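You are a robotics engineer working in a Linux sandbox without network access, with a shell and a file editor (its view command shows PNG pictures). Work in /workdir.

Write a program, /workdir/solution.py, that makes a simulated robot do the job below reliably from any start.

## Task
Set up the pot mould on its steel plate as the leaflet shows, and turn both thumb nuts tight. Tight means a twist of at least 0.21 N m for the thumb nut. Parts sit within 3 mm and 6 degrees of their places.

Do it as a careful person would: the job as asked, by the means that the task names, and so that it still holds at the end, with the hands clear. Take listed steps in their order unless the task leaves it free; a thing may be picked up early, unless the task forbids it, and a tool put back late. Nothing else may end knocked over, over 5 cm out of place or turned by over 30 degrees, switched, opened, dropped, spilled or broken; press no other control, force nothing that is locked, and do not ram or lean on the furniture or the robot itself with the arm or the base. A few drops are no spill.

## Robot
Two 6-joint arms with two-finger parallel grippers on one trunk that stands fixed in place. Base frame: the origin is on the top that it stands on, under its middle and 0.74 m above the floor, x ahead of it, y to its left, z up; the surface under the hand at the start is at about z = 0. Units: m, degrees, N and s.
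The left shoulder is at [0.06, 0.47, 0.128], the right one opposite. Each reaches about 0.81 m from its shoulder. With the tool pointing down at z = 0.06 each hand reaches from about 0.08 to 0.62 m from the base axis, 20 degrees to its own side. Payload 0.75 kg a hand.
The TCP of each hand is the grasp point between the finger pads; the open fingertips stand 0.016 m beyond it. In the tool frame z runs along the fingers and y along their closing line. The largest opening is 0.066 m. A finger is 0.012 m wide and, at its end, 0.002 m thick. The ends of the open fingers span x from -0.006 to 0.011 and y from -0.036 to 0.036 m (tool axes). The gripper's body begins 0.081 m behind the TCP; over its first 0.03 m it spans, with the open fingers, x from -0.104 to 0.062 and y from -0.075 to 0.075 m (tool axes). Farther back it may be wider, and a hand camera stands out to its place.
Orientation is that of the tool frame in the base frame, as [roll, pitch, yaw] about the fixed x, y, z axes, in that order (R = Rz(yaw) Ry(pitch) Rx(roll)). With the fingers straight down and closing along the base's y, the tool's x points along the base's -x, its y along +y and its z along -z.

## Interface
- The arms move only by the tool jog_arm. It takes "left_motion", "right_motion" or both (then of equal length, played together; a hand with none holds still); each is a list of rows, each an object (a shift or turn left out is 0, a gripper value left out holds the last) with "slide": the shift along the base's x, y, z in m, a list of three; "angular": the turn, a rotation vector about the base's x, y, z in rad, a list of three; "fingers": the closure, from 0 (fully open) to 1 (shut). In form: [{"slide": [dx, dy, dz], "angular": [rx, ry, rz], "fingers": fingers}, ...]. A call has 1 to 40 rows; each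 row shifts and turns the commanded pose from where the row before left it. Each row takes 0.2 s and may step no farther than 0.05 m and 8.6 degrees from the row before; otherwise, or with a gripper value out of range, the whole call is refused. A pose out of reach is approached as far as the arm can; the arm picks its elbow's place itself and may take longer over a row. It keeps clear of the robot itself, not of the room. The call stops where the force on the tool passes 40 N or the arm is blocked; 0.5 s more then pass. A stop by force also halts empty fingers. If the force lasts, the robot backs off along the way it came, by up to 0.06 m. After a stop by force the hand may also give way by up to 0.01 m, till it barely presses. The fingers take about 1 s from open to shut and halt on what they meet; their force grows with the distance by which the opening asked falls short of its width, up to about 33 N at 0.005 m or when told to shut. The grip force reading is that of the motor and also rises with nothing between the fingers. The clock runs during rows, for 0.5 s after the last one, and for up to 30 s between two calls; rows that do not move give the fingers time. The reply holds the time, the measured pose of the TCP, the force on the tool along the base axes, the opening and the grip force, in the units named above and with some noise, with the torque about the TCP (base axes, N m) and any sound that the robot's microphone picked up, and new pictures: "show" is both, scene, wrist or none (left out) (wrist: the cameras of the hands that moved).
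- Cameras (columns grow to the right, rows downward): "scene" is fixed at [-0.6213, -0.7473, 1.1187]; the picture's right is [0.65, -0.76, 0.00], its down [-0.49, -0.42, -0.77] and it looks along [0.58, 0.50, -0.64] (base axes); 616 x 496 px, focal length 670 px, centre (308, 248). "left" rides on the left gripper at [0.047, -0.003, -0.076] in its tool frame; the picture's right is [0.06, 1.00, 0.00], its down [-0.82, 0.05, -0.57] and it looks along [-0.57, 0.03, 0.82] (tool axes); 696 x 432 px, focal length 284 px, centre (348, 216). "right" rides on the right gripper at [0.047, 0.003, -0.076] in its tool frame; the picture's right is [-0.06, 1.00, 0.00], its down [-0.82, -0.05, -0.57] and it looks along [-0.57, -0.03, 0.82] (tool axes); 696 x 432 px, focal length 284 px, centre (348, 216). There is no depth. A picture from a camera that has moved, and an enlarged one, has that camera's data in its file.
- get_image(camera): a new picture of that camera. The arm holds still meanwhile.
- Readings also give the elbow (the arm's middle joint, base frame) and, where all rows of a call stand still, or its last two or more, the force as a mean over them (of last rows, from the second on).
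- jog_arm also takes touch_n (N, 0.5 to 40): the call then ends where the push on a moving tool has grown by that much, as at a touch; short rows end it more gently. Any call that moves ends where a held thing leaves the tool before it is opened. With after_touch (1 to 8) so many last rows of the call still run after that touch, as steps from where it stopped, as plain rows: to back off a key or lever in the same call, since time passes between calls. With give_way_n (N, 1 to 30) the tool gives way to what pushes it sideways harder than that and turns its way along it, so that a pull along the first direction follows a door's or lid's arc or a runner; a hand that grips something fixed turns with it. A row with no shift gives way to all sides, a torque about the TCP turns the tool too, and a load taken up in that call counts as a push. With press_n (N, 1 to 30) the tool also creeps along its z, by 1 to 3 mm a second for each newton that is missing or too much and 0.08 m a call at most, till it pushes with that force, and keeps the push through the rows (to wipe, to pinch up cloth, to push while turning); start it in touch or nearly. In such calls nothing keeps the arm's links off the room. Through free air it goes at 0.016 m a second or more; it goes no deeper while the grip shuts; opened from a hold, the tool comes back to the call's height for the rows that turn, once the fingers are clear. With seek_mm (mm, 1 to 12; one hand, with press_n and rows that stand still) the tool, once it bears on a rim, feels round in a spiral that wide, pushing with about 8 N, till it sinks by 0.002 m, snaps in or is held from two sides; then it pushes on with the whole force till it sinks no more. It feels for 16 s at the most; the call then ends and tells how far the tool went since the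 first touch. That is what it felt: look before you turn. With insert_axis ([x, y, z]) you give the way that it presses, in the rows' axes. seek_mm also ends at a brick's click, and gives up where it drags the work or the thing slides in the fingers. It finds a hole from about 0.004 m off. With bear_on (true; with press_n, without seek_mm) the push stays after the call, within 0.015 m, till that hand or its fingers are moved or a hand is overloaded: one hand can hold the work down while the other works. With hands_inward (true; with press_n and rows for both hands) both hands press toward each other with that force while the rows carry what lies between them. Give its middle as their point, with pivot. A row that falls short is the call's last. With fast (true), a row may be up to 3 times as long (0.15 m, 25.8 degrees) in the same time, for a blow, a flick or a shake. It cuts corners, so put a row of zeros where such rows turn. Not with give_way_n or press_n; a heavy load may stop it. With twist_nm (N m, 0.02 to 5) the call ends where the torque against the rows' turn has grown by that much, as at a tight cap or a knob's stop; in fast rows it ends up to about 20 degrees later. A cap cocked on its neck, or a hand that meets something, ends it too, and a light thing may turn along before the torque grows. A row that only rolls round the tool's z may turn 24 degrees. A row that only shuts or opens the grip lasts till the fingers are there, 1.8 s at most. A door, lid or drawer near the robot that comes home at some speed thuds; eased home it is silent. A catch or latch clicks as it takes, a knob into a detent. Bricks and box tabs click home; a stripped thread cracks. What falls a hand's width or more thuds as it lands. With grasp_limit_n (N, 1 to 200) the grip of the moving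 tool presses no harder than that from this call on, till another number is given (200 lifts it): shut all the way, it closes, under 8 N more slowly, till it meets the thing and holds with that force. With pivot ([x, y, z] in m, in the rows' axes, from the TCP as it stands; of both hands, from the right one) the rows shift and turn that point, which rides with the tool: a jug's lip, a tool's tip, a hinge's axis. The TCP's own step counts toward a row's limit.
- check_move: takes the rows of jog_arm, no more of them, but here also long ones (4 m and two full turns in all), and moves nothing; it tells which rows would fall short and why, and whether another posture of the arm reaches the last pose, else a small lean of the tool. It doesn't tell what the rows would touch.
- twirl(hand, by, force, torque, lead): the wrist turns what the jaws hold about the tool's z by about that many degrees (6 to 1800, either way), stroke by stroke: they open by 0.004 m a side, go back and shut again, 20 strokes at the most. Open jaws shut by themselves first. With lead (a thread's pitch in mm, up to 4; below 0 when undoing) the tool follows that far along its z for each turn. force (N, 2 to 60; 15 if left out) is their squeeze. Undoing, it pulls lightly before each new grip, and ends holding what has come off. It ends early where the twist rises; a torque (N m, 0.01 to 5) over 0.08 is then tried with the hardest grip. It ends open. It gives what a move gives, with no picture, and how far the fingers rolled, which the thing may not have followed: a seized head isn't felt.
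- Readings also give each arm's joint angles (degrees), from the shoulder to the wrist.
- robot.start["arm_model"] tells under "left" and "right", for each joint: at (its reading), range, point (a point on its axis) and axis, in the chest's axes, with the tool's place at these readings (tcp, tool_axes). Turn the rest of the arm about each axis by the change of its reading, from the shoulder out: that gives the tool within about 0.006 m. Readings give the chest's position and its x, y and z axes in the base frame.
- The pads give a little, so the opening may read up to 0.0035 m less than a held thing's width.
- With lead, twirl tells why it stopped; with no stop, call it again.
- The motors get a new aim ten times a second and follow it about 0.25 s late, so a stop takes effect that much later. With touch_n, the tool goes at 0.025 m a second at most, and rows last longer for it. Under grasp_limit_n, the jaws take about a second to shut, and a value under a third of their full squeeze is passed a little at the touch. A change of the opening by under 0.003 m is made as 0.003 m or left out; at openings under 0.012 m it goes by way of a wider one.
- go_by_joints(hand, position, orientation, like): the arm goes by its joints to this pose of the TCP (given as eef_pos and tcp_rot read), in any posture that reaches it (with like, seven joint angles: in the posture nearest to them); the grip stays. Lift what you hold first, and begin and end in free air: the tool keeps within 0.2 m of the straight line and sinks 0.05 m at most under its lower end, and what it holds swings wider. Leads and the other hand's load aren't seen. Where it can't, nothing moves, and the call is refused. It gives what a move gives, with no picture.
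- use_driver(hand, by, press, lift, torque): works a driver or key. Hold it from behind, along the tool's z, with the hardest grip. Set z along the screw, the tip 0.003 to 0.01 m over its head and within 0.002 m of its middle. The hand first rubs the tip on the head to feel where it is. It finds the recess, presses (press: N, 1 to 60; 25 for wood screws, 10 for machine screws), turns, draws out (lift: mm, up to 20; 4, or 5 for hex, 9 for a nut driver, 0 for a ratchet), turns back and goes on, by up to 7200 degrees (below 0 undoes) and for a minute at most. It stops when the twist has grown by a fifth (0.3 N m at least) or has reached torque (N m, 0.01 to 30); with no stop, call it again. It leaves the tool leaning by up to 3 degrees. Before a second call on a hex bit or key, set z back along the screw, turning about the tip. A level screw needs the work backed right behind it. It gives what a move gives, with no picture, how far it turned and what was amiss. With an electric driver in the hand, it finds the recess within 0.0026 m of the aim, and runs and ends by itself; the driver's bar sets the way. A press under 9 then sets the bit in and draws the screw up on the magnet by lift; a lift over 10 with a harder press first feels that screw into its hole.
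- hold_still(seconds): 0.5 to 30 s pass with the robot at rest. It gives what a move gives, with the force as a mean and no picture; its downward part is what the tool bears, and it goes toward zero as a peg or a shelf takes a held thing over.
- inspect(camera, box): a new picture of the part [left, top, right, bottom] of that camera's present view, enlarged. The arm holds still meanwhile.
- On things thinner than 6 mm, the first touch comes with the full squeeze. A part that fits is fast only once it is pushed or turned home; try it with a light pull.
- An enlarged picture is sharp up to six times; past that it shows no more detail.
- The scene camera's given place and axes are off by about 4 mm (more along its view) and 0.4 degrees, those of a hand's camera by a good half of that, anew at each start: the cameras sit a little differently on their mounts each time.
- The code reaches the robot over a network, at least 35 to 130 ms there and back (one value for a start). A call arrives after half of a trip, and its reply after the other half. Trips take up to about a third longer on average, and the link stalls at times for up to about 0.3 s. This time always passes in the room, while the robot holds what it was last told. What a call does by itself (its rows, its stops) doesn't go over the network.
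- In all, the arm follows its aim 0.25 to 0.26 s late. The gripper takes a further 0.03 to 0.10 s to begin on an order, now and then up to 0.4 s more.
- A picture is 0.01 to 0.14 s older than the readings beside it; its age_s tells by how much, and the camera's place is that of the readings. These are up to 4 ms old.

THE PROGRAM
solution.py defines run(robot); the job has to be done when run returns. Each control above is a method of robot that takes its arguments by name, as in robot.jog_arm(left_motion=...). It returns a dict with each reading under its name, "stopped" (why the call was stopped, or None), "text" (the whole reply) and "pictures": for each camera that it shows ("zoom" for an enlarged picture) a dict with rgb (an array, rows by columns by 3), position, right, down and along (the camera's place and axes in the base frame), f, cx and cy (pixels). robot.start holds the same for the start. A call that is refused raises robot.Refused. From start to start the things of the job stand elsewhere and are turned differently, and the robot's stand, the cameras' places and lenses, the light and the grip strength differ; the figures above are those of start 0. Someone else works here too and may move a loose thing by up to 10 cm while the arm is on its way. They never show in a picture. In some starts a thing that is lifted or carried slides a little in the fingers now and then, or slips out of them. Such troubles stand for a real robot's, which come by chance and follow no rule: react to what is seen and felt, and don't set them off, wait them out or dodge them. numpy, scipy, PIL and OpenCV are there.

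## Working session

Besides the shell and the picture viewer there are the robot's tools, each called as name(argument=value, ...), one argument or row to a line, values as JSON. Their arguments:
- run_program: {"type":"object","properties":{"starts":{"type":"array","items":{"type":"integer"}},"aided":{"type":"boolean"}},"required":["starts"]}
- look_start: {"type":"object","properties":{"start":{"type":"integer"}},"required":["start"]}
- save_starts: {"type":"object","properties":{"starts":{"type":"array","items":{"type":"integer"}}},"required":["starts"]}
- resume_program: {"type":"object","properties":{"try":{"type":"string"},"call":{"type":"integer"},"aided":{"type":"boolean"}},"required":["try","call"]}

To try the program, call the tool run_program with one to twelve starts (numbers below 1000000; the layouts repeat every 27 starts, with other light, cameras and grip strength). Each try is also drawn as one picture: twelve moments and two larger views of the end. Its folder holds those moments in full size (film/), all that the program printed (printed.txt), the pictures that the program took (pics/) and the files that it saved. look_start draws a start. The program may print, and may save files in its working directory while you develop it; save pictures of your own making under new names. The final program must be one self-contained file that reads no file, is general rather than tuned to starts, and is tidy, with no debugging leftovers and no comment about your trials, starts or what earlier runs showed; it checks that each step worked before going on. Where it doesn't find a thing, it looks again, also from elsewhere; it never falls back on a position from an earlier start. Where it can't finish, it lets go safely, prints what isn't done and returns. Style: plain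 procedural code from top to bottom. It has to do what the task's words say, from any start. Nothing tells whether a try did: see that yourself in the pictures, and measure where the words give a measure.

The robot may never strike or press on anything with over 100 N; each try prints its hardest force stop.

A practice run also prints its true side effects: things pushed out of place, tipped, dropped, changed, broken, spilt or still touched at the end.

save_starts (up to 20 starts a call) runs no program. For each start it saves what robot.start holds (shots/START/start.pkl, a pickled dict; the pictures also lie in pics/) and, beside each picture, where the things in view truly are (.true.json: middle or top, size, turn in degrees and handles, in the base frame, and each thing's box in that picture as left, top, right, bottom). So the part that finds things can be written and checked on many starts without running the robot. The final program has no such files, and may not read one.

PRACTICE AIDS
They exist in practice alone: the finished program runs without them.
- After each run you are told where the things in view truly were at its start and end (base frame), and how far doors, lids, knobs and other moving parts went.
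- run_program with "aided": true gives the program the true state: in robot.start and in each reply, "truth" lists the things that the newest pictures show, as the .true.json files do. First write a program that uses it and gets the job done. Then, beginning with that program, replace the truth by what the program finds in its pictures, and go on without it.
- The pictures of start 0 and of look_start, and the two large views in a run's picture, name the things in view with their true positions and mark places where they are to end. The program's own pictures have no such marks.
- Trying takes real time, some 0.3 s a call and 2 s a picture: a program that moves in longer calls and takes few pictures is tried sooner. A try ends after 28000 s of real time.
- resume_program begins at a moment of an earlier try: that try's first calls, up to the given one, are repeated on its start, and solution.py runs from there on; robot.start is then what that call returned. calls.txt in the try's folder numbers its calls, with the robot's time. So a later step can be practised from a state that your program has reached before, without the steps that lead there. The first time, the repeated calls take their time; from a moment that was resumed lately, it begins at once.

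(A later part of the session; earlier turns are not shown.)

```bash
cd /workdir && cat src/head.py src/geom.py src/fit.py
```

```text
import itertools

import cv2
import numpy as np
from scipy.optimize import least_squares
from scipy.spatial import ConvexHull
from scipy.spatial.transform import Rotation

MM = 0.001

# ---------------------------------------------------------------- poses

def pose(p=(0, 0, 0), R=None):
    T = np.eye(4)
    T[:3, 3] = p
    if R is not None:
        T[:3, :3] = R
    return T


def turn(vector):
    return Rotation.from_rotvec(vector).as_matrix()


def spin(axis, degrees):
    """The pose that turns about the x, y or z axis."""
    return pose(R=turn(np.eye(3)["xyz".index(axis)] * np.radians(degrees)))


def flat(x, y, yaw, z=0.0):
    return pose((x, y, z)) @ spin("z", yaw)


def inv(T):
    return pose(-T[:3, :3].T @ T[:3, 3], T[:3, :3].T)


def carry(T, points):
    return np.asarray(points) @ T[:3, :3].T + T[:3, 3]


def carry_all(poses, points):
    return points @ poses[:, :3, :3].transpose(0, 2, 1) + poses[:, None, :3, 3]


def gap(A, B):
    """Shift and rotation vector that lead from pose A to pose B."""
    return np.r_[B[:3, 3] - A[:3, 3], Rotation.from_matrix(B[:3, :3] @ A[:3, :3].T).as_rotvec()]


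def nudged(T, d):
    return pose(T[:3, 3] + d[:3], turn(d[3:]) @ T[:3, :3])


def lifted(T, height):
    return pose(T[:3, 3] + (0, 0, height), T[:3, :3])


def yaw_of(T):
    return np.degrees(np.arctan2(T[1, 0], T[0, 0]))


def lean_of(T):
    return np.degrees(np.arccos(np.clip(T[2, 2], -1, 1)))


def spread(mm, degrees):
    """Six standard deviations, from one or three values each for the shift and the turn."""
    return np.r_[np.ones(3) * mm * MM, np.radians(np.ones(3) * degrees)]


# ---------------------------------------------------------------- shapes (given in mm)

def solid(lower, upper, round_sided=False):
    """The convex solid between two polygons."""
    lower, upper = np.array(lower, float) * MM, np.array(upper, float) * MM
    corners = np.r_[lower, upper]
    hull = ConvexHull(corners)
    planes = hull.equations[np.unique(hull.equations.round(6), axis=0, return_index=True)[1]]
    edges = [(a, b) for ring in (lower, upper) for a, b in zip(ring, np.roll(ring, 1, 0))]
    return {"corners": corners, "planes": planes, "edges": [] if round_sided else edges + list(zip(lower, upper)),
            "facets": corners[hull.simplices], "normals": hull.equations[:, :3]}


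def block(x0, x1, y0, y1, z0, z1, inset=0.0):
    def ring(z, d):
        return [(x0 + d, y0 + d, z), (x1 - d, y0 + d, z), (x1 - d, y1 - d, z), (x0 + d, y1 - d, z)]
    return solid(ring(z0, 0), ring(z1, inset))


def chamfered(x0, x1, y0, y1, z0, z1, chamfer):
    return [block(x0, x1, y0, y1, z0, z1 - chamfer), block(x0, x1, y0, y1, z1 - chamfer, z1, chamfer)]


def circle(x, radius, z, count, phase=0.0):
    a = np.arange(count) * 2 * np.pi / count + phase
    return np.c_[x + radius * np.cos(a), radius * np.sin(a), np.full(count, float(z))]


def inside(shape, points, margin=0.0):
    depth = points @ shape["planes"][:, :3].T + shape["planes"][:, 3]
    return (np.maximum.reduceat(depth, shape["firsts"], 1) < margin).any(1)


def skin_of(shape, solids, count=120):
    """Points spread evenly over the outer faces, and their normals, each as long as the area that it stands for."""
    facets, normals = (np.concatenate([s[key] for s in solids]) for key in ("facets", "normals"))
    areas = np.cumsum(np.linalg.norm(np.cross(facets[:, 1] - facets[:, 0], facets[:, 2] - facets[:, 0]), axis=1) / 2)
    which = np.searchsorted(areas, (np.arange(count) + 0.5) / count * areas[-1])
    u = np.outer(np.arange(count) + 0.5, (0.7549, 0.5698)) % 1
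    u = np.where(u.sum(1, keepdims=True) > 1, 1 - u, u)
    points = np.einsum("nk,nki->ni", np.c_[u, 1 - u.sum(1)], facets[which])
    outer = ~inside(shape, points + 0.1 * MM * normals[which])
    return points[outer], normals[which][outer] * areas[-1] / count


def make_shape(solids, rods=(), rings=(), lines=(), pitch=1.5, painted=slice(None)):
    """A shape: its solids, and points with tangents along its creases, rims and drawn lines.

    A rod is (x, radius, z0, z1), a ring (x, radius, z), both upright on the x axis.
    painted picks the solids that have the thing's colour."""
    solids = list(solids) + [solid(circle(x, r, z0, 10), circle(x, r, z1, 10), True) for x, r, z0, z1 in rods]
    shape = {"planes": np.concatenate([s["planes"] for s in solids]),
             "firsts": np.cumsum([0] + [len(s["planes"]) for s in solids[:-1]]),
             "corners": np.concatenate([s["corners"] for s in solids]),
             "rods": np.array(rods, float).reshape(-1, 4) * MM}
    shape["skin"], shape["faces"] = skin_of(shape, solids[painted])
    points, tangents = [np.zeros((0, 3))], [np.zeros((0, 3))]
    around = circle(0, 0.05 * MM, 0, 32, 0.05)
    segments = [(a, b, True) for s in solids for a, b in s["edges"]]
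    for a, b, crease in segments + [(np.array(a) * MM, np.array(b) * MM, False) for a, b in lines]:
        length = np.linalg.norm(b - a)
        count = int(length / (pitch * MM) + 0.6)
        along = (b - a) / length
        p = a + np.outer((np.arange(count) + 0.5) / max(count, 1), b - a)
        if crease and count:
            across = np.linalg.svd(along[None])[2][1:]
            filled = inside(shape, (p[:, None] + around[:, :2] @ across).reshape(-1, 3)).reshape(count, -1).sum(1)
            p = p[(abs(filled - 16) > 1) & (filled < 31)]
        points.append(p)
        tangents.append(np.tile(along, (len(p), 1)))
    for x, radius, z in rings:
        count = int(np.clip(radius * 5, 16, 48))
        points.append(circle(x, radius, z, count) * MM)
        tangents.append(circle(0, 1, 0, count, np.pi / 2))
    points, tangents = np.concatenate(points), np.concatenate(tangents)
    once = np.sort(np.unique(np.round(points / MM + 0.013, 1), axis=0, return_index=True)[1])
    shape["points"], shape["tangents"] = points[once], tangents[once]
    low, high = shape["corners"].min(0), shape["corners"].max(0)
    shape["middle"], shape["radius"] = (low + high) / 2, np.linalg.norm(high - low) / 2
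    return shape
# ---------------------------------------------------------------- matching shapes to pictures
# A node is a pose that hangs on a parent node (or on the base frame), with or without a shape.
# A view is a picture with the node of its camera.

def node(T, shape=None, parent=None):
    return {"T": T, "shape": shape, "parent": parent}


def world(n):
    return n["T"] if n["parent"] is None else world(n["parent"]) @ n["T"]


def hangs_on(n, ancestor):
    return n is not None and (n is ancestor or hangs_on(n["parent"], ancestor))


def camera_pose(picture):
    axes = np.array([picture["right"], picture["down"], picture["along"]], float).T
    return pose(picture["position"], Rotation.from_matrix(axes).as_matrix())


def make_view(picture, camera):
    rgb = np.asarray(picture["rgb"], np.float32)
    return {"rgb": rgb, "tone": cv2.GaussianBlur(np.log(rgb + 25), (0, 0), 0.7), "camera": camera,
            "f": picture["f"], "centre": np.array([picture["cx"], picture["cy"]]) - 0.5,
            "size": np.array(rgb.shape[1::-1]), "robot": []}


def project(view, points):
    """Pixels and depths of points of the base frame."""
    p = carry(inv(world(view["camera"])), points)
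    return view["centre"] + view["f"] * p[..., :2] / np.maximum(p[..., 2:], 1e-3), p[..., 2]


def in_frame(view, pixels, border=2):
    return ((pixels >= border) & (pixels <= view["size"] - 1 - border)).all(-1)


def hidden(eye, points, bodies):
    """Which points the bodies hide from the eye."""
    covered = np.zeros(len(points), bool)
    rays = points - eye
    for body in bodies:
        shape, T = body["shape"], world(body)
        to_middle = carry(T, shape["middle"]) - eye
        t = np.clip(rays @ to_middle / (rays ** 2).sum(1), 0, 1)
        near = np.flatnonzero(~covered & (np.linalg.norm(t[:, None] * rays - to_middle, axis=1) < shape["radius"]))
        if len(near):
            normals, offsets = shape["planes"][:, :3], shape["planes"][:, 3] + 0.06 * MM
            d0 = normals @ carry(inv(T), eye) + offsets
            d1 = carry(inv(T), points[near]) @ normals.T + offsets
            cross = d0 / np.where(d0 == d1, 1e-12, d0 - d1)
            enter = np.where(d0 > 0, np.where(d1 > 0, 2, cross), 0)
            leave = np.where((d0 <= 0) & (d1 > 0), cross, 1)
            enter, leave = np.maximum.reduceat(enter, shape["firsts"], 1), np.minimum.reduceat(leave, shape["firsts"], 1)
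            covered[near] = ((enter > 0) & (enter < leave)).any(1)
    return covered


def outline(view, body, bodies, spacing=4.0):
    """The body's edge points that the view shows, with their tangents, in the body's frame."""
    shape, T = body["shape"], world(body)
    eye = world(view["camera"])[:3, 3]
    points, tangents = [shape["points"]], [shape["tangents"]]
    for x, radius, z0, z1 in shape["rods"]:
        away = carry(inv(T), eye)[:2] - (x, 0)
        if np.hypot(*away) > 1.2 * radius:
            z = np.arange(z0 + 0.75 * MM, z1, 1.5 * MM)
            for side in (-1, 1):
                a = np.arctan2(away[1], away[0]) + side * np.arccos(radius / np.hypot(*away))
                points.append(np.c_[0 * z + x + radius * np.cos(a), 0 * z + radius * np.sin(a), z])
                tangents.append(np.tile((0.0, 0.0, 1.0), (len(z), 1)))
    points, tangents = np.concatenate(points), np.concatenate(tangents)
    pixels, depth = project(view, carry(T, points))
    step = np.linalg.norm(project(view, carry(T, points + MM * tangents))[0] - pixels, axis=1)
    keep = np.flatnonzero(in_frame(view, pixels, 4) & (depth > 0.01) & (step > 0.2 * MM * view["f"] / depth))
    travelled = np.cumsum(np.minimum(1.5 * step[keep] / spacing, 1))
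    keep = keep[np.diff(np.floor(travelled), prepend=0) > 0]
    keep = keep[~hidden(eye, carry(T, points[keep]), bodies + view["robot"])]
    return points[keep], tangents[keep]


def edge_normals(view, T, points, tangents):
    pixels = project(view, carry(T, points))[0]
    d = project(view, carry(T, points + 0.2 * MM * tangents))[0] - pixels
    return pixels, np.c_[-d[:, 1], d[:, 0]] / np.linalg.norm(d, axis=1, keepdims=True)


def sample(image, pixels):
    pixels = pixels.astype(np.float32)
    return cv2.remap(image, pixels[..., 0], pixels[..., 1], cv2.INTER_LINEAR, borderMode=cv2.BORDER_REPLICATE)


def edge_offsets(view, pixels, normals, reach):
    """Offsets along the normals of the likeliest few edges, and how clear each is (0 to 1)."""
    steps = np.arange(-np.ceil(reach) - 4, np.ceil(reach) + 5)
    line = pixels[:, None] + steps[:, None] * normals[:, None]
    side = normals[:, None, ::-1] * (1, -1)
    profile = sum(sample(view["tone"], line + k * side) for k in (-1.5, 0, 1.5)) / 3
    slope = (profile[:, 2:] - profile[:, :-2]) / 2
    strength = np.linalg.norm(slope, axis=2)
    before, here, after = strength[:, 2:-4], strength[:, 3:-3], strength[:, 4:-2]
    sharp = here - np.minimum(strength[:, :-6], strength[:, 6:])
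    offsets = steps[4:-4] + np.clip((after - before) / (2 * np.maximum(2 * here - before - after, 1e-6)), -0.5, 0.5)
    clear = np.where((here >= before) & (here > after), sharp ** 2 / (sharp ** 2 + 0.03 ** 2) * (sharp > 0.008), 0)
    best = np.argsort(-clear * np.exp(-0.5 * (offsets / reach) ** 2), 1)[:, :4]
    return np.take_along_axis(offsets, best, 1), np.take_along_axis(clear, best, 1)


def fit(views, targets, bodies, free, reaches):
    """Move the free nodes until the targets' edges lie on the edges in the views.

    free lists (node, its expected pose, six standard deviations); bodies may hide edges; reaches
    are the shrinking search distances in mm. Gives the covariance of the free nodes and, for each
    target, the share of its shown edge points that were matched and their number."""
    prior = np.concatenate([sigma for _, _, sigma in free]) ** -2.0
    for reach in reaches:
        found = []
        for view in views:
            for k, target in enumerate(targets):
                points, tangents = outline(view, target, bodies)
                if len(points):
                    pixels, normals = edge_normals(view, world(target), points, tangents)
                    scale = view["f"] * MM / np.median(project(view, carry(world(target), points))[1])
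                    width = max(reach * scale, 1.5)
                    offsets, clear = edge_offsets(view, pixels, normals, width)
                    found.append((view, k, points, normals, (pixels * normals).sum(1)[:, None] + offsets, clear, width, scale))
        for narrowing in (0.6, 0.45, 0.35):
            H = np.diag(prior)
            g = prior * np.concatenate([gap(n["T"], expected) for n, expected, _ in free])
            matched = np.zeros((len(targets), 2))
            for view, k, points, normals, places, clear, width, scale in found:
                p = carry(world(targets[k]), points)
                pixels, depth = project(view, p)
                misses = places - (pixels * normals).sum(1)[:, None]
                likely = clear * np.exp(-0.5 * (misses / (narrowing * width)) ** 2)
                total = likely.sum(1)
                miss = (likely * misses).sum(1) / (total + 1e-9)
                weight = total / (total + 0.25) / (1.0 + (0.3 * scale) ** 2)
                pull = np.c_[normals * view["f"], -((pixels - view["centre"]) * normals).sum(1)] / depth[:, None]
                pull = pull @ world(view["camera"])[:3, :3].T
                J = np.zeros((len(p), len(prior)))
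                for i, (n, _, _) in enumerate(free):
                    sign = hangs_on(targets[k], n) - hangs_on(view["camera"], n)
                    if sign:
                        axes = np.eye(3) if n["parent"] is None else world(n["parent"])[:3, :3]
                        J[:, 6 * i:6 * i + 6] = sign * np.c_[pull @ axes, np.cross(p - world(n)[:3, 3], pull) @ axes]
                H += J.T @ (J * weight[:, None])
                g += J.T @ (weight * miss)
                matched[k] += ((clear > 0.2) & (abs(misses) < max(1.0, 0.4 * scale))).any(1).sum(), len(p)
            change = np.linalg.solve(H, g)
            for i, (n, _, _) in enumerate(free):
                n["T"] = nudged(n["T"], change[6 * i:6 * i + 6])
    return np.linalg.inv(H), matched[:, 0] / np.maximum(matched[:, 1], 1), matched[:, 1]


def edge_field(view, blur):
    """How strong an edge lies near each pixel, for eight directions of its normal."""
    if ("field", blur) not in view:
        tone = cv2.GaussianBlur(view["tone"], (0, 0), 0.6)
        gx, gy = cv2.Sobel(tone, -1, 1, 0, scale=1 / 8), cv2.Sobel(tone, -1, 0, 1, scale=1 / 8)
        xx, xy, yy = (gx * gx).sum(2), (gx * gy).sum(2), (gy * gy).sum(2)
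        strength = np.sqrt(xx + yy)
        strength = np.maximum(strength - cv2.morphologyEx(strength, cv2.MORPH_OPEN, np.ones((5, 5), np.uint8)), 0)
        strength = strength ** 2 / (strength ** 2 + 0.03 ** 2)
        direction = np.arctan2(2 * xy, xx - yy) / 2
        disc = cv2.getStructuringElement(cv2.MORPH_ELLIPSE, (2 * int(blur) + 1,) * 2)
        layers = [strength * np.cos(direction - k * np.pi / 8) ** 16 for k in range(8)]
        view["field", blur] = np.array([cv2.GaussianBlur(cv2.dilate(a.astype(np.float32), disc), (0, 0), 0.5 + blur / 2)
                                        for a in layers])
    return view["field", blur]


def edge_scores(view, body, bodies, poses, blur, most=300):
    """The summed edge support for the body at each of these poses near its own, and the number of points."""
    points, tangents = outline(view, body, bodies)
    if not len(points):
        return np.zeros(len(poses)), 0
    some = np.linspace(0, len(points) - 1, min(most, len(points))).astype(int)
    normals = edge_normals(view, world(body), points[some], tangents[some])[1]
    layer = np.round(np.arctan2(normals[:, 1], normals[:, 0]) * 8 / np.pi).astype(int) % 8
    pixels = project(view, carry_all(poses, points[some]))[0]
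    u = np.clip(np.round(pixels), 0, view["size"] - 1).astype(int)
    support = edge_field(view, blur)[layer, u[..., 1], u[..., 0]] * in_frame(view, pixels)
    return support.mean(1) * len(points), len(points)


def pose_grid(T, pivot, *ranges):
    """Poses round T: every mix of these shifts (mm) and turns (degrees) about the pivot."""
    d = np.stack(np.meshgrid(*ranges, indexing="ij"), -1).reshape(-1, 6)
    R = turn(np.radians(d[:, 3:]))
    poses = np.tile(np.eye(4), (len(d), 1, 1))
    poses[:, :3, :3] = R @ T[:3, :3]
    poses[:, :3, 3] = R @ (T[:3, 3] - pivot) + pivot + d[:, :3] * MM
    return poses
```

```bash
cd /workdir && cat src/shapes.py src/kin.py src/arm.py
```

```text
# ---------------------------------------------------------------- the parts and the hands
# A part's origin is the middle of its foot; x runs along it. A long wall's grooves face +y.

def plate_shape():
    solids = [block(-130, 130, -80, 80, 0, 10), block(-130, -79, -80, 80, 10, 16), block(79, 130, -80, 80, 10, 16),
              block(-79, 79, 53, 80, 10, 16), block(-79, 79, -80, -53, 10, 16)]
    rods, rings = [], []
    for s in (-1, 1):
        rods += [(40 * s, 4, 10, 18), (108 * s, 8, 16, 72), (108 * s, 3.9, 72, 101)]
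        rings += [(40 * s, 4, 10), (40 * s, 2, 22), (108 * s, 8, 16), (108 * s, 8, 72), (108 * s, 3, 102)]
    return make_shape(solids, rods, rings, painted=slice(5))


def long_wall_shape():
    solids = chamfered(-78, 78, -6, 2, 0, 62, 2.0) + [block(-50, 50, -10, -6, 23, 29)]
    for x0, x1 in ((-78, -71.5), (-60.6, 60.6), (71.5, 78)):
        solids += chamfered(x0, x1, 0, 6, 0, 62, 1.0)
    return make_shape(solids)


def collar_shape():
    return make_shape([block(-86.6, 86.6, 52.7, 60.6, 0, 12), block(-86.6, 86.6, -60.6, -52.7, 0, 12),
                       block(78.7, 86.6, -52.7, 52.7, 0, 12), block(-86.6, -78.7, -52.7, 52.7, 0, 12),
                       block(-12, 12, 60.6, 84.6, 0, 12), block(-12, 12, -84.6, -60.6, 0, 12)])


def leaflet_shape():
    def on_board(x, up):
        return x, -96.5 + up * np.sin(np.radians(28)), 3 + up * np.cos(np.radians(28))
    solids = [solid([on_board(-210, 0), on_board(210, 0), (210, 96.5, 3), (-210, 96.5, 3)],
                    [on_board(-210, 297), on_board(210, 297), (210, 48, 265), (-210, 48, 265)], True)]
    lines = [(on_board(-210, up), on_board(210, up)) for up in (0, 96, 182, 268, 297)]
    lines += [(on_board(x, 0), on_board(x, 297)) for x in (-210, 210)]
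    lines += [(on_board(x, up), on_board(x, 268)) for x, up in ((-100, 96), (0, 10), (100, 96))]
    return make_shape(solids, lines=lines, pitch=4)


def fixture_shape():
    """The camera mast and the arms' feet."""
    solids = [solid(circle(0, 55, 0, 10), circle(0, 55, 85, 10), True),
              solid(circle(0, 30, 85, 8), circle(-170, 30, 550, 8), True), block(-210, -40, -60, 60, 550, 740)]
    for y in (-470, 470):
        solids += [solid(circle(60, radius, 0, 8) + (0, y, 0), circle(60, radius, top, 8) + (0, y, 0), True)
                   for radius, top in ((108, 22), (75, 165))] + [block(-140, 0, y - 60, y + 60, 0, 50)]
    return make_shape(solids, pitch=1000)


def finger_shape(s):
    """One finger in the tool frame, with its face at y = 0 and its back toward s."""
    def ring(x0, x1, y0, y1, z):
        return [(x0, s * y0, z), (x1, s * y0, z), (x1, s * y1, z), (x0, s * y1, z)]
    solids = [solid(ring(-1.5, 9.5, -0.3, 2, 16), ring(-24, 23, 3, 24, -42), True),
              solid(ring(-24, 27, 2, 26, -42), ring(-30, 33, 2, 28, -56), True),
              solid(ring(-30, 33, 2, 28, -56), ring(-30, 27, 2, 28, -81), True)]
    lines = [((9, 0, 15.6), (-0.95, 0, 15.55)), ((-0.95, 0, 15.55), (-19.1, s * 5.06, -34)),
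             ((9, s * 1.24, 15.6), (17.5, s * 16.2, -24))]
    return make_shape(solids, lines=lines)


SHAPES = {
    "plate": plate_shape(),
    "core": make_shape([block(-54, 54, -28, 28, 0, 46)], rings=[(-26, 5.7, 46), (26, 5.7, 46)]),
    "long wall": long_wall_shape(),
    "end wall": make_shape(chamfered(-43.6, 43.6, -5, 5, 0, 62, 1.5)),
    "collar": collar_shape(),
    "bar": make_shape([block(-122, 122, -13, 13, 0, 14)],
                      rings=[(-108, 4.5, 14), (108, 4.5, 14), (-26, 5.4, 14), (26, 5.4, 14)]),
    "pin": make_shape([], rods=[(0, 5, 2, 45), (0, 8.9, 45, 59.5)], rings=[(0, 8.9, 45), (0, 8.8, 59.8)],
                      painted=slice(1, 2)),
    "nut": make_shape([solid(circle(0, 16, 6, 8), circle(0, 16, 18, 8))], rings=[(0, 4.2, 18)]),
    "holder": make_shape([block(-50, 50, -18, 18, 0, 22)], rings=[(-26, 6, 22), (26, 6, 22)]),
    "leaflet": leaflet_shape(),
}
FINGERS = {-1: finger_shape(-1), 1: finger_shape(1)}
FIXTURES = fixture_shape()
UPPER_ARM_SHAPE = make_shape([block(-22, 22, -54, 54, 0, 322), block(22, 85, -54, 54, 275, 322)], pitch=1000)
FOREARM_SHAPE = make_shape([block(-28, 28, -50, 50, -28, 200), block(-36, 36, -45, 45, 200, 330)], pitch=1000)
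HAND_SHAPE = make_shape([block(-36, 36, -75, 75, -130, -81), block(-36, 36, -42, 42, -220, -130),
                         block(-104, -36, -26, 26, -145, -81), block(36, 62, -15, 15, -111, -81)], pitch=1000)
# ---------------------------------------------------------------- the arms' geometry
# Joints, the same for both arms (rad): waist, shoulder, elbow, forearm roll, wrist bend, tool roll.

SHOULDER = {"left": np.array([0.06, 0.47, 0.128]), "right": np.array([0.06, -0.47, 0.128])}
UPPER_ARM, ELBOW_OFFSET, FOREARM, WRIST_TO_TCP = 0.3, 0.06, 0.3, 0.1998


def joint_frames(side, q):
    """The frames after each joint, and last that of the tool."""
    links = [(SHOULDER[side], 2), ((0, 0, 0), 1), ((ELBOW_OFFSET, 0, UPPER_ARM), 1), ((0, 0, FOREARM), 2),
             ((0, 0, 0), 1), ((0, 0, 0), 2)]
    T, frames = np.eye(4), []
    for (shift, axis), angle in zip(links, q):
        c, s = np.cos(angle), np.sin(angle)
        T = T @ pose(shift, [[c, -s, 0], [s, c, 0], [0, 0, 1]] if axis == 2 else [[c, 0, s], [0, 1, 0], [-s, 0, c]])
        frames.append(T)
    return frames + [T @ pose((0, 0, WRIST_TO_TCP))]


def tool_pose(side, q):
    return joint_frames(side, q)[-1]


def joints_for(side, T):
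    """The joints that give this tool pose, elbow up and wrist bent down, or None out of reach."""
    x, y, z = T[:3, 3] - WRIST_TO_TCP * T[:3, 2] - SHOULDER[side]
    upper, crook = np.hypot(UPPER_ARM, ELBOW_OFFSET), np.arctan2(ELBOW_OFFSET, UPPER_ARM)
    cosine = (x * x + y * y + z * z - upper ** 2 - FOREARM ** 2) / (2 * upper * FOREARM)
    if abs(cosine) > 1:
        return None
    bend = np.arccos(cosine)
    rise = np.arctan2(np.hypot(x, y), z) - np.arctan2(FOREARM * np.sin(bend), upper + FOREARM * cosine)
    q = np.array([np.arctan2(y, x), rise - crook, bend + crook, 0, 0, 0])
    M = joint_frames(side, q[:3])[2][:3, :3].T @ T[:3, :3]
    q[3:] = np.arctan2(M[1, 2], M[0, 2]), np.arccos(np.clip(M[2, 2], -1, 1)), np.arctan2(M[2, 1], -M[2, 0])
    return q
# ---------------------------------------------------------------- the arms' state and plain moves
# An arm's "q" are its true joints: those that it reads plus the errors found by sight. Its "trim"
# is what the last look showed the hand to be off from there.

FRICTION = np.radians([0.1, 0.73, 0.35, 0.03, 0.05, 0.1])
FULL_OPENING = 0.066
ARMS, THINGS, CELL = {}, [], {}


class Failed(Exception):
    """The job can't be finished."""


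class Dropped(Exception):
    """A part has left the fingers."""


def read_pose(reply, side):
    angles = Rotation.from_euler("xyz", reply[side + "_tcp_rot"], degrees=True)
    return pose(reply[side + "_eef_pos"], angles.as_matrix())


def new_arm(side, start):
    hand, read = node(pose(), HAND_SHAPE), read_pose(start, side)
    mount = inv(read) @ camera_pose(start["pictures"][side])
    joints = joints_for(side, read)
    arm = {"side": side, "hand": hand, "given mount": mount, "camera": node(mount, None, hand),
           "fingers": {s: node(pose(), FINGERS[s], hand) for s in FINGERS}, "held": None,
           "opening": FULL_OPENING, "errors": np.zeros(12), "trim": pose(),
           "read": joints, "command": joints, "aim": joints, "way": np.ones(6), "bias": np.zeros(6)}
    update_arm(arm, read)
    return arm


def other_arm(arm):
    return ARMS["right" if arm["side"] == "left" else "left"]


def true_pose(side, read, errors):
    return tool_pose(side, read + errors[:6]) @ nudged(pose(), errors[6:])


def update_arm(arm, read=None):
    joints = None if read is None else joints_for(arm["side"], read)
    if joints is not None:
        arm["read"] = joints
    arm["q"] = arm["read"] + arm["errors"][:6]
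    arm["hand"]["T"] = arm["trim"] @ true_pose(arm["side"], arm["read"], arm["errors"])
    for s, finger in arm["fingers"].items():
        finger["T"] = pose((0, s * arm["opening"] / 2, 0))


def keep_trim(arm):
    """Go on from the pose at which the hand was just seen."""
    arm["trim"] = arm["hand"]["T"] @ inv(true_pose(arm["side"], arm["read"], arm["errors"]))


def joints_to(arm, T):
    """The true joints that bring the hand to this pose."""
    q = joints_for(arm["side"], inv(arm["trim"]) @ T @ inv(nudged(pose(), arm["errors"][6:])))
    if q is None:
        raise Failed("a pose is out of reach")
    return q


def take_reply(reply):
    for side, arm in ARMS.items():
        arm["opening"] = reply[side + "_gripper_width"]
        update_arm(arm, read_pose(reply, side))
        arm["twist"] = read_pose(reply, side)[:3, 2] @ reply[side + "_torque"]
    CELL["time"] = reply["time_s"]  #DEV
    CELL["reply"] = reply  #DEV


def rows_between(side, a, b, stride):
    count = 1
    while True:
        poses = [tool_pose(side, a + (b - a) * k / count) for k in range(count + 1)]
        steps = np.array([gap(A, B) for A, B in zip(poses, poses[1:])])
        excess = max(np.linalg.norm(steps[:, :3], axis=1).max() / stride,
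                     np.linalg.norm(steps[:, 3:], axis=1).max() / min(0.14, 0.03 + 5 * stride))
        if excess <= 1:
            return [{"slide": step[:3].tolist(), "angular": step[3:].tolist()} for step in steps]
        count = max(count + 1, int(count * excess))


def move(arm, waypoints, stride=0.03, learn=1.0, opening=None, turning=True, **stops):
    """Lead the arm through these joints, making up for friction and sag. Tells whether it went all the way.

    learn is the part of the remaining error that later moves take for sag. Without turning, friction
    is made up for as in the last move, so that the joints only ease off."""
    side, rows = arm["side"], []
    for q in waypoints:
        aim = q - arm["errors"][:6]
        arm["way"] = np.where((abs(aim - arm["aim"]) > 4e-4) & turning, np.sign(aim - arm["aim"]), arm["way"])
        command = aim + arm["bias"] + FRICTION * arm["way"]
        rows += rows_between(side, arm["command"], command, stride)
        arm["aim"], arm["command"] = aim, command
    if opening is not None:
        rows[0]["fingers"] = float(np.clip(1 - opening / FULL_OPENING, 0, 1))
    rows.append({})
    for first in range(0, len(rows), 40):
        reply = CELL["robot"].jog_arm(**{side + "_motion": rows[first:first + 40]}, **stops)
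        take_reply(reply)
        log_move(arm, rows, reply)  #DEV
        if reply["stopped"] or "out of reach" in reply["text"]:
            arm["aim"] = arm["command"] = arm["read"]
            if arm["held"]:
                set_fingers(arm, 0)
            return False
    if arm["held"] and arm["opening"] < 0.003:
        raise Dropped(arm)
    arm["bias"] = arm["bias"] + learn * np.clip(arm["aim"] - arm["read"], -0.04, 0.04)
    return True


def aimed_pose(arm):
    return arm["trim"] @ true_pose(arm["side"], arm["aim"], arm["errors"])


def slide(arm, goal, stride=0.01, learn=0.0):
    """Move the hand in a straight line."""
    start = aimed_pose(arm)
    d = gap(start, goal)
    count = int(max(np.linalg.norm(d[:3]), 0.15 * np.linalg.norm(d[3:])) / stride) + 1
    shares = np.r_[0.25, 1:count + 1] / count
    return move(arm, [joints_to(arm, nudged(start, d * share)) for share in shares], 2 * stride, learn)


def sideways_miss(arm, goal, points):
    """How far these points of the tool frame lie beside their places at the goal."""
    return np.linalg.norm((carry(arm["hand"]["T"], points) - carry(goal, points))[:, :2], axis=1).max()


def settle(arm, goal, points, tolerance):
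    """Come down on the goal with every joint sliding, again and again, till the points are over their places."""
    q, above = joints_to(arm, goal), joints_to(arm, lifted(goal, 0.01))
    run_up = above - np.where(q >= above - 4e-4, 1, -1) * np.radians(0.55)
    for attempt in range(7):
        move(arm, [run_up, run_up, above, above, (above + q) / 2, q], 0.008, 0.7 if attempt else 1.0)
        miss = max(sideways_miss(arm, goal, points), abs(gap(arm["hand"]["T"], goal)[2]) / 3)
        log("   settle", fmt(gap(goal, arm["hand"]["T"])), f"miss {miss * 1e3:.2f}")  #DEV
        if miss < tolerance * (1 + 0.15 * attempt):
            return


def set_fingers(arm, opening):
    row = {"fingers": float(np.clip(1 - opening / FULL_OPENING, 0, 1))}
    take_reply(CELL["robot"].jog_arm(**{arm["side"] + "_motion": [row, {}, {}]}))
    log_move(arm, [row], CELL["reply"])  #DEV
    if arm["held"] and arm["opening"] < 0.003:
        raise Dropped(arm)
```

```bash
cd /workdir && cat src/room.py src/plan.py
```

```text
# ---------------------------------------------------------------- keeping clear
# The moving arm is covered by balls (x, y, z, radius), which are tried against the shapes.

LOWEST_JOINTS = np.radians([-165, -90, 42, -115, 14, -166])
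HIGHEST_JOINTS = np.radians([165, 63, 160, 115, 119, 166])
LEVERS = np.array([0.55, 0.55, 0.45, 0.22, 0.28, 0.13])
SIDE_LIMIT = 0.6
TRAVEL_ROOM = 0.016


def balls(xs, ys, zs, radius):
    return np.array([(x, y, z, radius) for x in xs for y in ys for z in zs], float) * MM


UPPER_ARM_BALLS = np.r_[balls([0], [-30, 30], [160, 205, 250, 297], 27), balls([58], [-30, 30], [297], 27)]
FOREARM_BALLS = balls([0], [0], [50, 100, 150, 200, 250, 300], 50)
HAND_BALLS = np.r_[balls([-20, 20], [-58, -20, 20, 58], [-97, -120], 21), balls([0], [0], [-160], 48),
                   balls([-58, -84], [-7, 7], [-99, -127], 25), balls([47], [0], [-90], 21)]
FINGER_BALLS = MM * np.array([(x, y, 15 - d, 1) for d in (0, 7, 14, 22, 31, 42, 56, 75)
                              for x in np.linspace(max(min(-5, -0.39 * d), -30), min(10 + 0.26 * d, 32), 3)
                              for y in (1, min(1 + 0.38 * d, 27))])


def moved_balls(T, some):
    return np.c_[carry(T, some[:, :3]), some[:, 3]]


def gripper_balls(opening):
    finger = FINGER_BALLS + (0, opening / 2, 0, 0)
    return np.r_[HAND_BALLS, finger, finger * (1, -1, 1, 1)]


def load_balls(shape, in_hand):
    points = np.r_[shape["corners"][::2], shape["points"][::8]]
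    return moved_balls(in_hand, np.c_[points, np.zeros(len(points))])


def arm_bodies(arm, q=None):
    """The arm's shapes with its load, as it stands or at these joints."""
    frames = joint_frames(arm["side"], arm["q"] if q is None else q)
    bodies = [arm["hand"], *arm["fingers"].values()] + ([arm["held"]] if arm["held"] else [])
    if q is not None:
        bodies = [node(frames[6] @ inv(arm["hand"]["T"]) @ world(body), body["shape"]) for body in bodies]
    return bodies + [node(frames[1], UPPER_ARM_SHAPE), node(frames[2], FOREARM_SHAPE)]


def standing(*but):
    """The fixtures and all known things that no hand holds."""
    left_out = [arm["held"] for arm in ARMS.values()] + list(but)
    return [CELL["fixtures"]] + [t for t in THINGS if t["T"] is not None and not any(t is u for u in left_out)]


def room_between(some, bodies):
    """The least distance of the balls from the bodies, up to 5 cm."""
    least = 0.05
    for body in bodies:
        shape = body["shape"]
        p = carry(inv(world(body)), some[:, :3])
        near = np.linalg.norm(p - shape["middle"], axis=1) - some[:, 3] < shape["radius"] + least
        if near.any():
            depth = p[near] @ shape["planes"][:, :3].T + shape["planes"][:, 3]
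            least = min(least, (np.maximum.reduceat(depth, shape["firsts"], 1).min(1) - some[near, 3]).min())
    return least


def room_at(side, q, tool_balls, bodies, spare=0.0):
    """How far the arm keeps from the bodies (less the spare), the table, the room's walls and itself."""
    frames = joint_frames(side, q)
    upper, tool = moved_balls(frames[1], UPPER_ARM_BALLS), moved_balls(frames[6], tool_balls)
    some = np.r_[upper, moved_balls(frames[2], FOREARM_BALLS), tool]
    table = some[:, 2] - some[:, 3] - CELL["floor"]
    walls = np.minimum(SIDE_LIMIT - some[:, 1], CELL["back limit"] - some[:, 0]) - some[:, 3]
    return min(room_between(some, bodies) - spare, 3 * table.min(), walls.min() + TRAVEL_ROOM,
               room_between(tool, [node(frames[1], UPPER_ARM_SHAPE)]))


def reachable(side, T):
    """The joints for this tool pose if they are well within their ranges, else None."""
    q = joints_for(side, T)
    return q if q is not None and (q > LOWEST_JOINTS).all() and (q < HIGHEST_JOINTS).all() else None


def carried_balls(arm):
    held = arm["held"]
    some = gripper_balls(arm["opening"])
    return some if held is None else np.r_[some, load_balls(held["shape"], held["T"])]


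def route(arm, goal):
    """Joints to pass through on a clear way to the goal, or None."""
    side, start, some = arm["side"], arm["q"], carried_balls(arm)
    bodies = standing() + arm_bodies(other_arm(arm))
    tight = [(q, room_at(side, q, some, bodies) - 0.003) for q in (start, goal)]

    def length(*stops):
        return np.linalg.norm(np.diff(stops, axis=0) * LEVERS, axis=1).sum()

    def clear(q):
        needed = min([TRAVEL_ROOM] + [room + 0.15 * length(q, end) for end, room in tight])
        return room_at(side, q, some, bodies) >= needed

    def open_between(a, b):
        shares = np.linspace(0, 1, int(length(a, b) / 0.014) + 2)
        return all(clear(a + (b - a) * share) for k in range(4) for share in shares[(2 + k) % 4::4])

    if open_between(start, goal):
        return [goal]
    random = np.random.default_rng(0)
    vias = start + random.uniform(-0.1, 1.1, (260, 1)) * (goal - start)
    vias += random.normal(size=(260, 6)) * random.uniform(0.1, 0.7, (260, 1)) + (0, -0.1, -0.15, 0, 0, 0)
    from_start, to_goal = [], []
    for via in sorted(np.clip(vias, LOWEST_JOINTS, HIGHEST_JOINTS), key=lambda q: length(start, q, goal)):
        if not clear(via):
            continue
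        leaves, arrives = open_between(start, via), open_between(via, goal)
        if leaves and arrives:
            return [via, goal]
        from_start += [via] * leaves
        to_goal += [via] * arrives
    pairs = sorted(((a, b) for a in from_start for b in to_goal), key=lambda pair: length(start, *pair, goal))
    return next(([a, b, goal] for a, b in pairs[:150] if open_between(a, b)), None)


def travel(arm, goal, opening=None):
    """Go to these joints by a clear way. Tells whether the arm got there."""
    arm["trim"] = pose()
    update_arm(arm)
    for _ in range(3):
        stops = route(arm, goal)
        if stops is None:
            log("  no route", arm["side"], np.degrees(arm["q"]).round(), np.degrees(goal).round())  #DEV
            return False
        ease = np.linspace(0, 1, 8)[1:] ** 2 * (3 - 2 * np.linspace(0, 1, 8)[1:])
        legs = [a + (b - a) * share for a, b in zip([arm["q"]] + stops, stops) for share in ease]
        if move(arm, legs, opening=opening):
            return True
    return False
# ---------------------------------------------------------------- choosing grips and viewpoints

PAD = np.array([2, 0, 6]) * MM
SIGHT_LEAN = 10
# For each kind: the width between the pads, the further opening that frees it, the places for the
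# pads' middle with a cost for each, and the headings of the tool's x.
GRIPS = {
    "core": (56, 10, [((0, 0, 33), 0)], (0, 180)),
    "long wall": (12, 7, [((x, 0, 50), abs(x) / 25) for x in (0, -15, 15, -30, 30)], (0, 180)),
    "end wall": (10, 6, [((x, 0, 54), abs(x) / 20) for x in (0, -12, 12)], (0, 180)),
    "collar": (24, 8, [((0, y, 11.5), 0) for y in (-73, 73)], (90, 270)),
    "bar": (26, 10, [((x, 0, 12.5), abs(x) / 15) for x in (0, -15, 15)], (0, 180)),
    "pin": (17.8, 10, [((0, 0, 57), 0)], range(0, 360, 30)),
    "nut": (29.6, 9, [((0, 0, 17), 0)], np.arange(22.5, 360, 45)),
}
TILTS = (0, -10, 10, -20, 20, -28, 28, -36, 36, -44, 44)


def grips_of(kind):
    """Tool poses in the part's frame, each with its cost."""
    _, _, places, headings = GRIPS[kind]
    return [(pose(np.array(place) * MM + (0, 0, abs(tilt) * 0.02 * MM)) @ spin("z", heading) @ spin("y", tilt)
             @ spin("x", 180) @ pose(-PAD), cost + (tilt / 25) ** 2)
            for place, cost in places for heading in headings for tilt in TILTS]


def strain(q):
    """A cost that grows as the joints near the ends of their ranges."""
    slack = np.degrees(np.minimum(q - LOWEST_JOINTS, HIGHEST_JOINTS - q))
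    return (np.maximum(1 - slack / 18, 0) ** 2).sum() + (q[3] / 1.5) ** 2 + 0.2 * (q[5] / np.pi) ** 2


def way_up(side, part, place, grip, opening, room, rise):
    """The joints from the grip on a part at this place straight up into the open, or None if that way isn't clear."""
    gripper, bodies = gripper_balls(opening), standing(part)
    loaded = np.r_[gripper, gripper_balls(FULL_OPENING), load_balls(part["shape"], inv(grip))]
    path = []
    for height in np.arange(0, 0.17, 0.012):
        q = reachable(side, lifted(place @ grip, height))
        if q is None or room_at(side, q, gripper, bodies) < min(room + 0.05 * height, TRAVEL_ROOM):
            return None
        path.append(q)
        if height >= rise and room_at(side, q, loaded, bodies) >= TRAVEL_ROOM:
            return path
    return None


def best_move(part, start, ends, sides=("left", "right"), most_tilt=90):
    """The easiest way for one hand to take the part from the start to one of the ends, or None."""
    width, release = np.array(GRIPS[part["kind"]][:2]) * MM
    options = []
    for side in sides:
        for number, (grip, cost) in enumerate(grips_of(part["kind"])):
            first = reachable(side, lifted(start @ grip, 0.05))
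            for end in ends if first is not None else ():
                last = reachable(side, lifted(end @ grip, 0.05))
                if last is not None and 180 - lean_of(end @ grip) <= most_tilt:
                    total = cost + strain(first) + strain(last) + 0.1 * abs(first[5] - last[5])
                    options.append((total, side, number, grip, end))
    options.sort(key=lambda option: option[0])
    best = None
    for spare, room, extra in ((0.016, 0.005, 0), (0.008, 0.002, 1.0)):
        opening, ways = min(width + spare, FULL_OPENING), {}
        for cost, side, number, grip, end in options[:200]:
            if best and cost + extra >= best["cost"]:
                break
            if (side, number) not in ways:
                ways[side, number] = way_up(side, part, start, grip, opening, room, 0.06)
            down = ways[side, number] and way_up(side, part, end, grip, width + release, 0.0008, 0.048)
            if down:
                best = {"cost": cost + extra, "side": side, "grip": grip, "end": end, "opening": opening,
                        "up": ways[side, number], "down": down}
    return best


def free_spots(part):
    """Places on the table between the arms with room for the part and the fingers, the nearest first."""
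    bodies = standing(part)
    spots = [flat(x, y, yaw) for x in np.arange(0.12, 0.5, 0.035) for y in np.arange(-0.2, 0.25, 0.035)
             for yaw in ((0,) if part["kind"] in ("pin", "nut") else (0, 45, 90, 135))]
    spots.sort(key=lambda T: max(np.linalg.norm(T[:2, 3] - shoulder[:2]) for shoulder in SHOULDER.values()))
    around = load_balls(part["shape"], pose())
    return [T for T in spots if T[0, 3] < CELL["back limit"] - 0.12 and room_between(moved_balls(T, around), bodies) > 0.03]


def plan_move(part, seats, most_tilt=90):
    """The next move of the part: to one of its seats, or first to a spot from which that is easier."""
    start = world(part)
    best = best_move(part, start, seats, most_tilt=most_tilt)
    if best:
        best["seated"] = True
    for spot in free_spots(part)[:40] if not best or best["cost"] > 3.5 else ():
        turns = range(0, 360, 45) if part["kind"] in ("pin", "nut") else (0, 180)
        onward = best_move(part, spot, seats, most_tilt=most_tilt)
        if not onward or (best and onward["cost"] + 2.5 > best["cost"]):
            continue
        first = best_move(part, start, [spot @ spin("z", yaw) for yaw in turns])
        if first and (not best or first["cost"] + onward["cost"] + 2.5 < best["cost"]):
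            best = dict(first, cost=first["cost"] + onward["cost"] + 2.5, seated=False)
            if best["cost"] < 4:
                break
    return best


def outward(arm, point):
    """The heading from the arm's shoulder to the point."""
    return np.degrees(np.arctan2(*(point - SHOULDER[arm["side"]])[1::-1]))


def viewpoint(arm, points, distance, dip, heading, bodies, roll=0):
    """Joints at which the camera sees the points past its fingers, about from this distance, dip and heading."""
    side, some, mount = arm["side"], carried_balls(arm), arm["camera"]["T"]
    middle, options = (points.min(0) + points.max(0)) / 2, []
    for swing, drop, stretch, twist in itertools.product((0, -18, 18, -40, 40, -75, 75), (0, -12, 12, -27, 27, 42),
                                                         (1, 0.8, 1.25), (0, -35, 35, -80, 80)):
        sight = pose(middle) @ spin("z", heading + swing) @ spin("y", 90 + dip + drop) @ pose((0, 0, -distance * stretch))
        tool = sight @ spin("z", roll + twist) @ spin("y", SIGHT_LEAN) @ pose(-mount[:3, 3])
        q = reachable(side, tool)
        if q is not None:
            cost = (swing / 30) ** 2 + (drop / 25) ** 2 + ((stretch - 1) / 0.3) ** 2 + (twist / 70) ** 2 + strain(q)
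            options.append((cost, q, tool))
    tall = [body for body in bodies if corners_of(body)[:, 2].max() > 0.125]
    best = (np.inf, None)
    for cost, q, tool in sorted(options, key=lambda option: option[0])[:300]:
        if cost < best[0] and room_at(side, q, some, bodies, 0.015) >= TRAVEL_ROOM:
            lens = dict(CELL["lenses"][side], camera=node(tool @ mount))
            fingers = [node(tool @ finger["T"], finger["shape"]) for finger in arm["fingers"].values()]
            seen = in_frame(lens, project(lens, points)[0], 8) & ~hidden((tool @ mount)[:3, 3], points, tall + fingers)
            if seen.any() and cost + 5 * (1 - seen.mean()) < best[0]:
                best = cost + 5 * (1 - seen.mean()), q
    return best[1]
```

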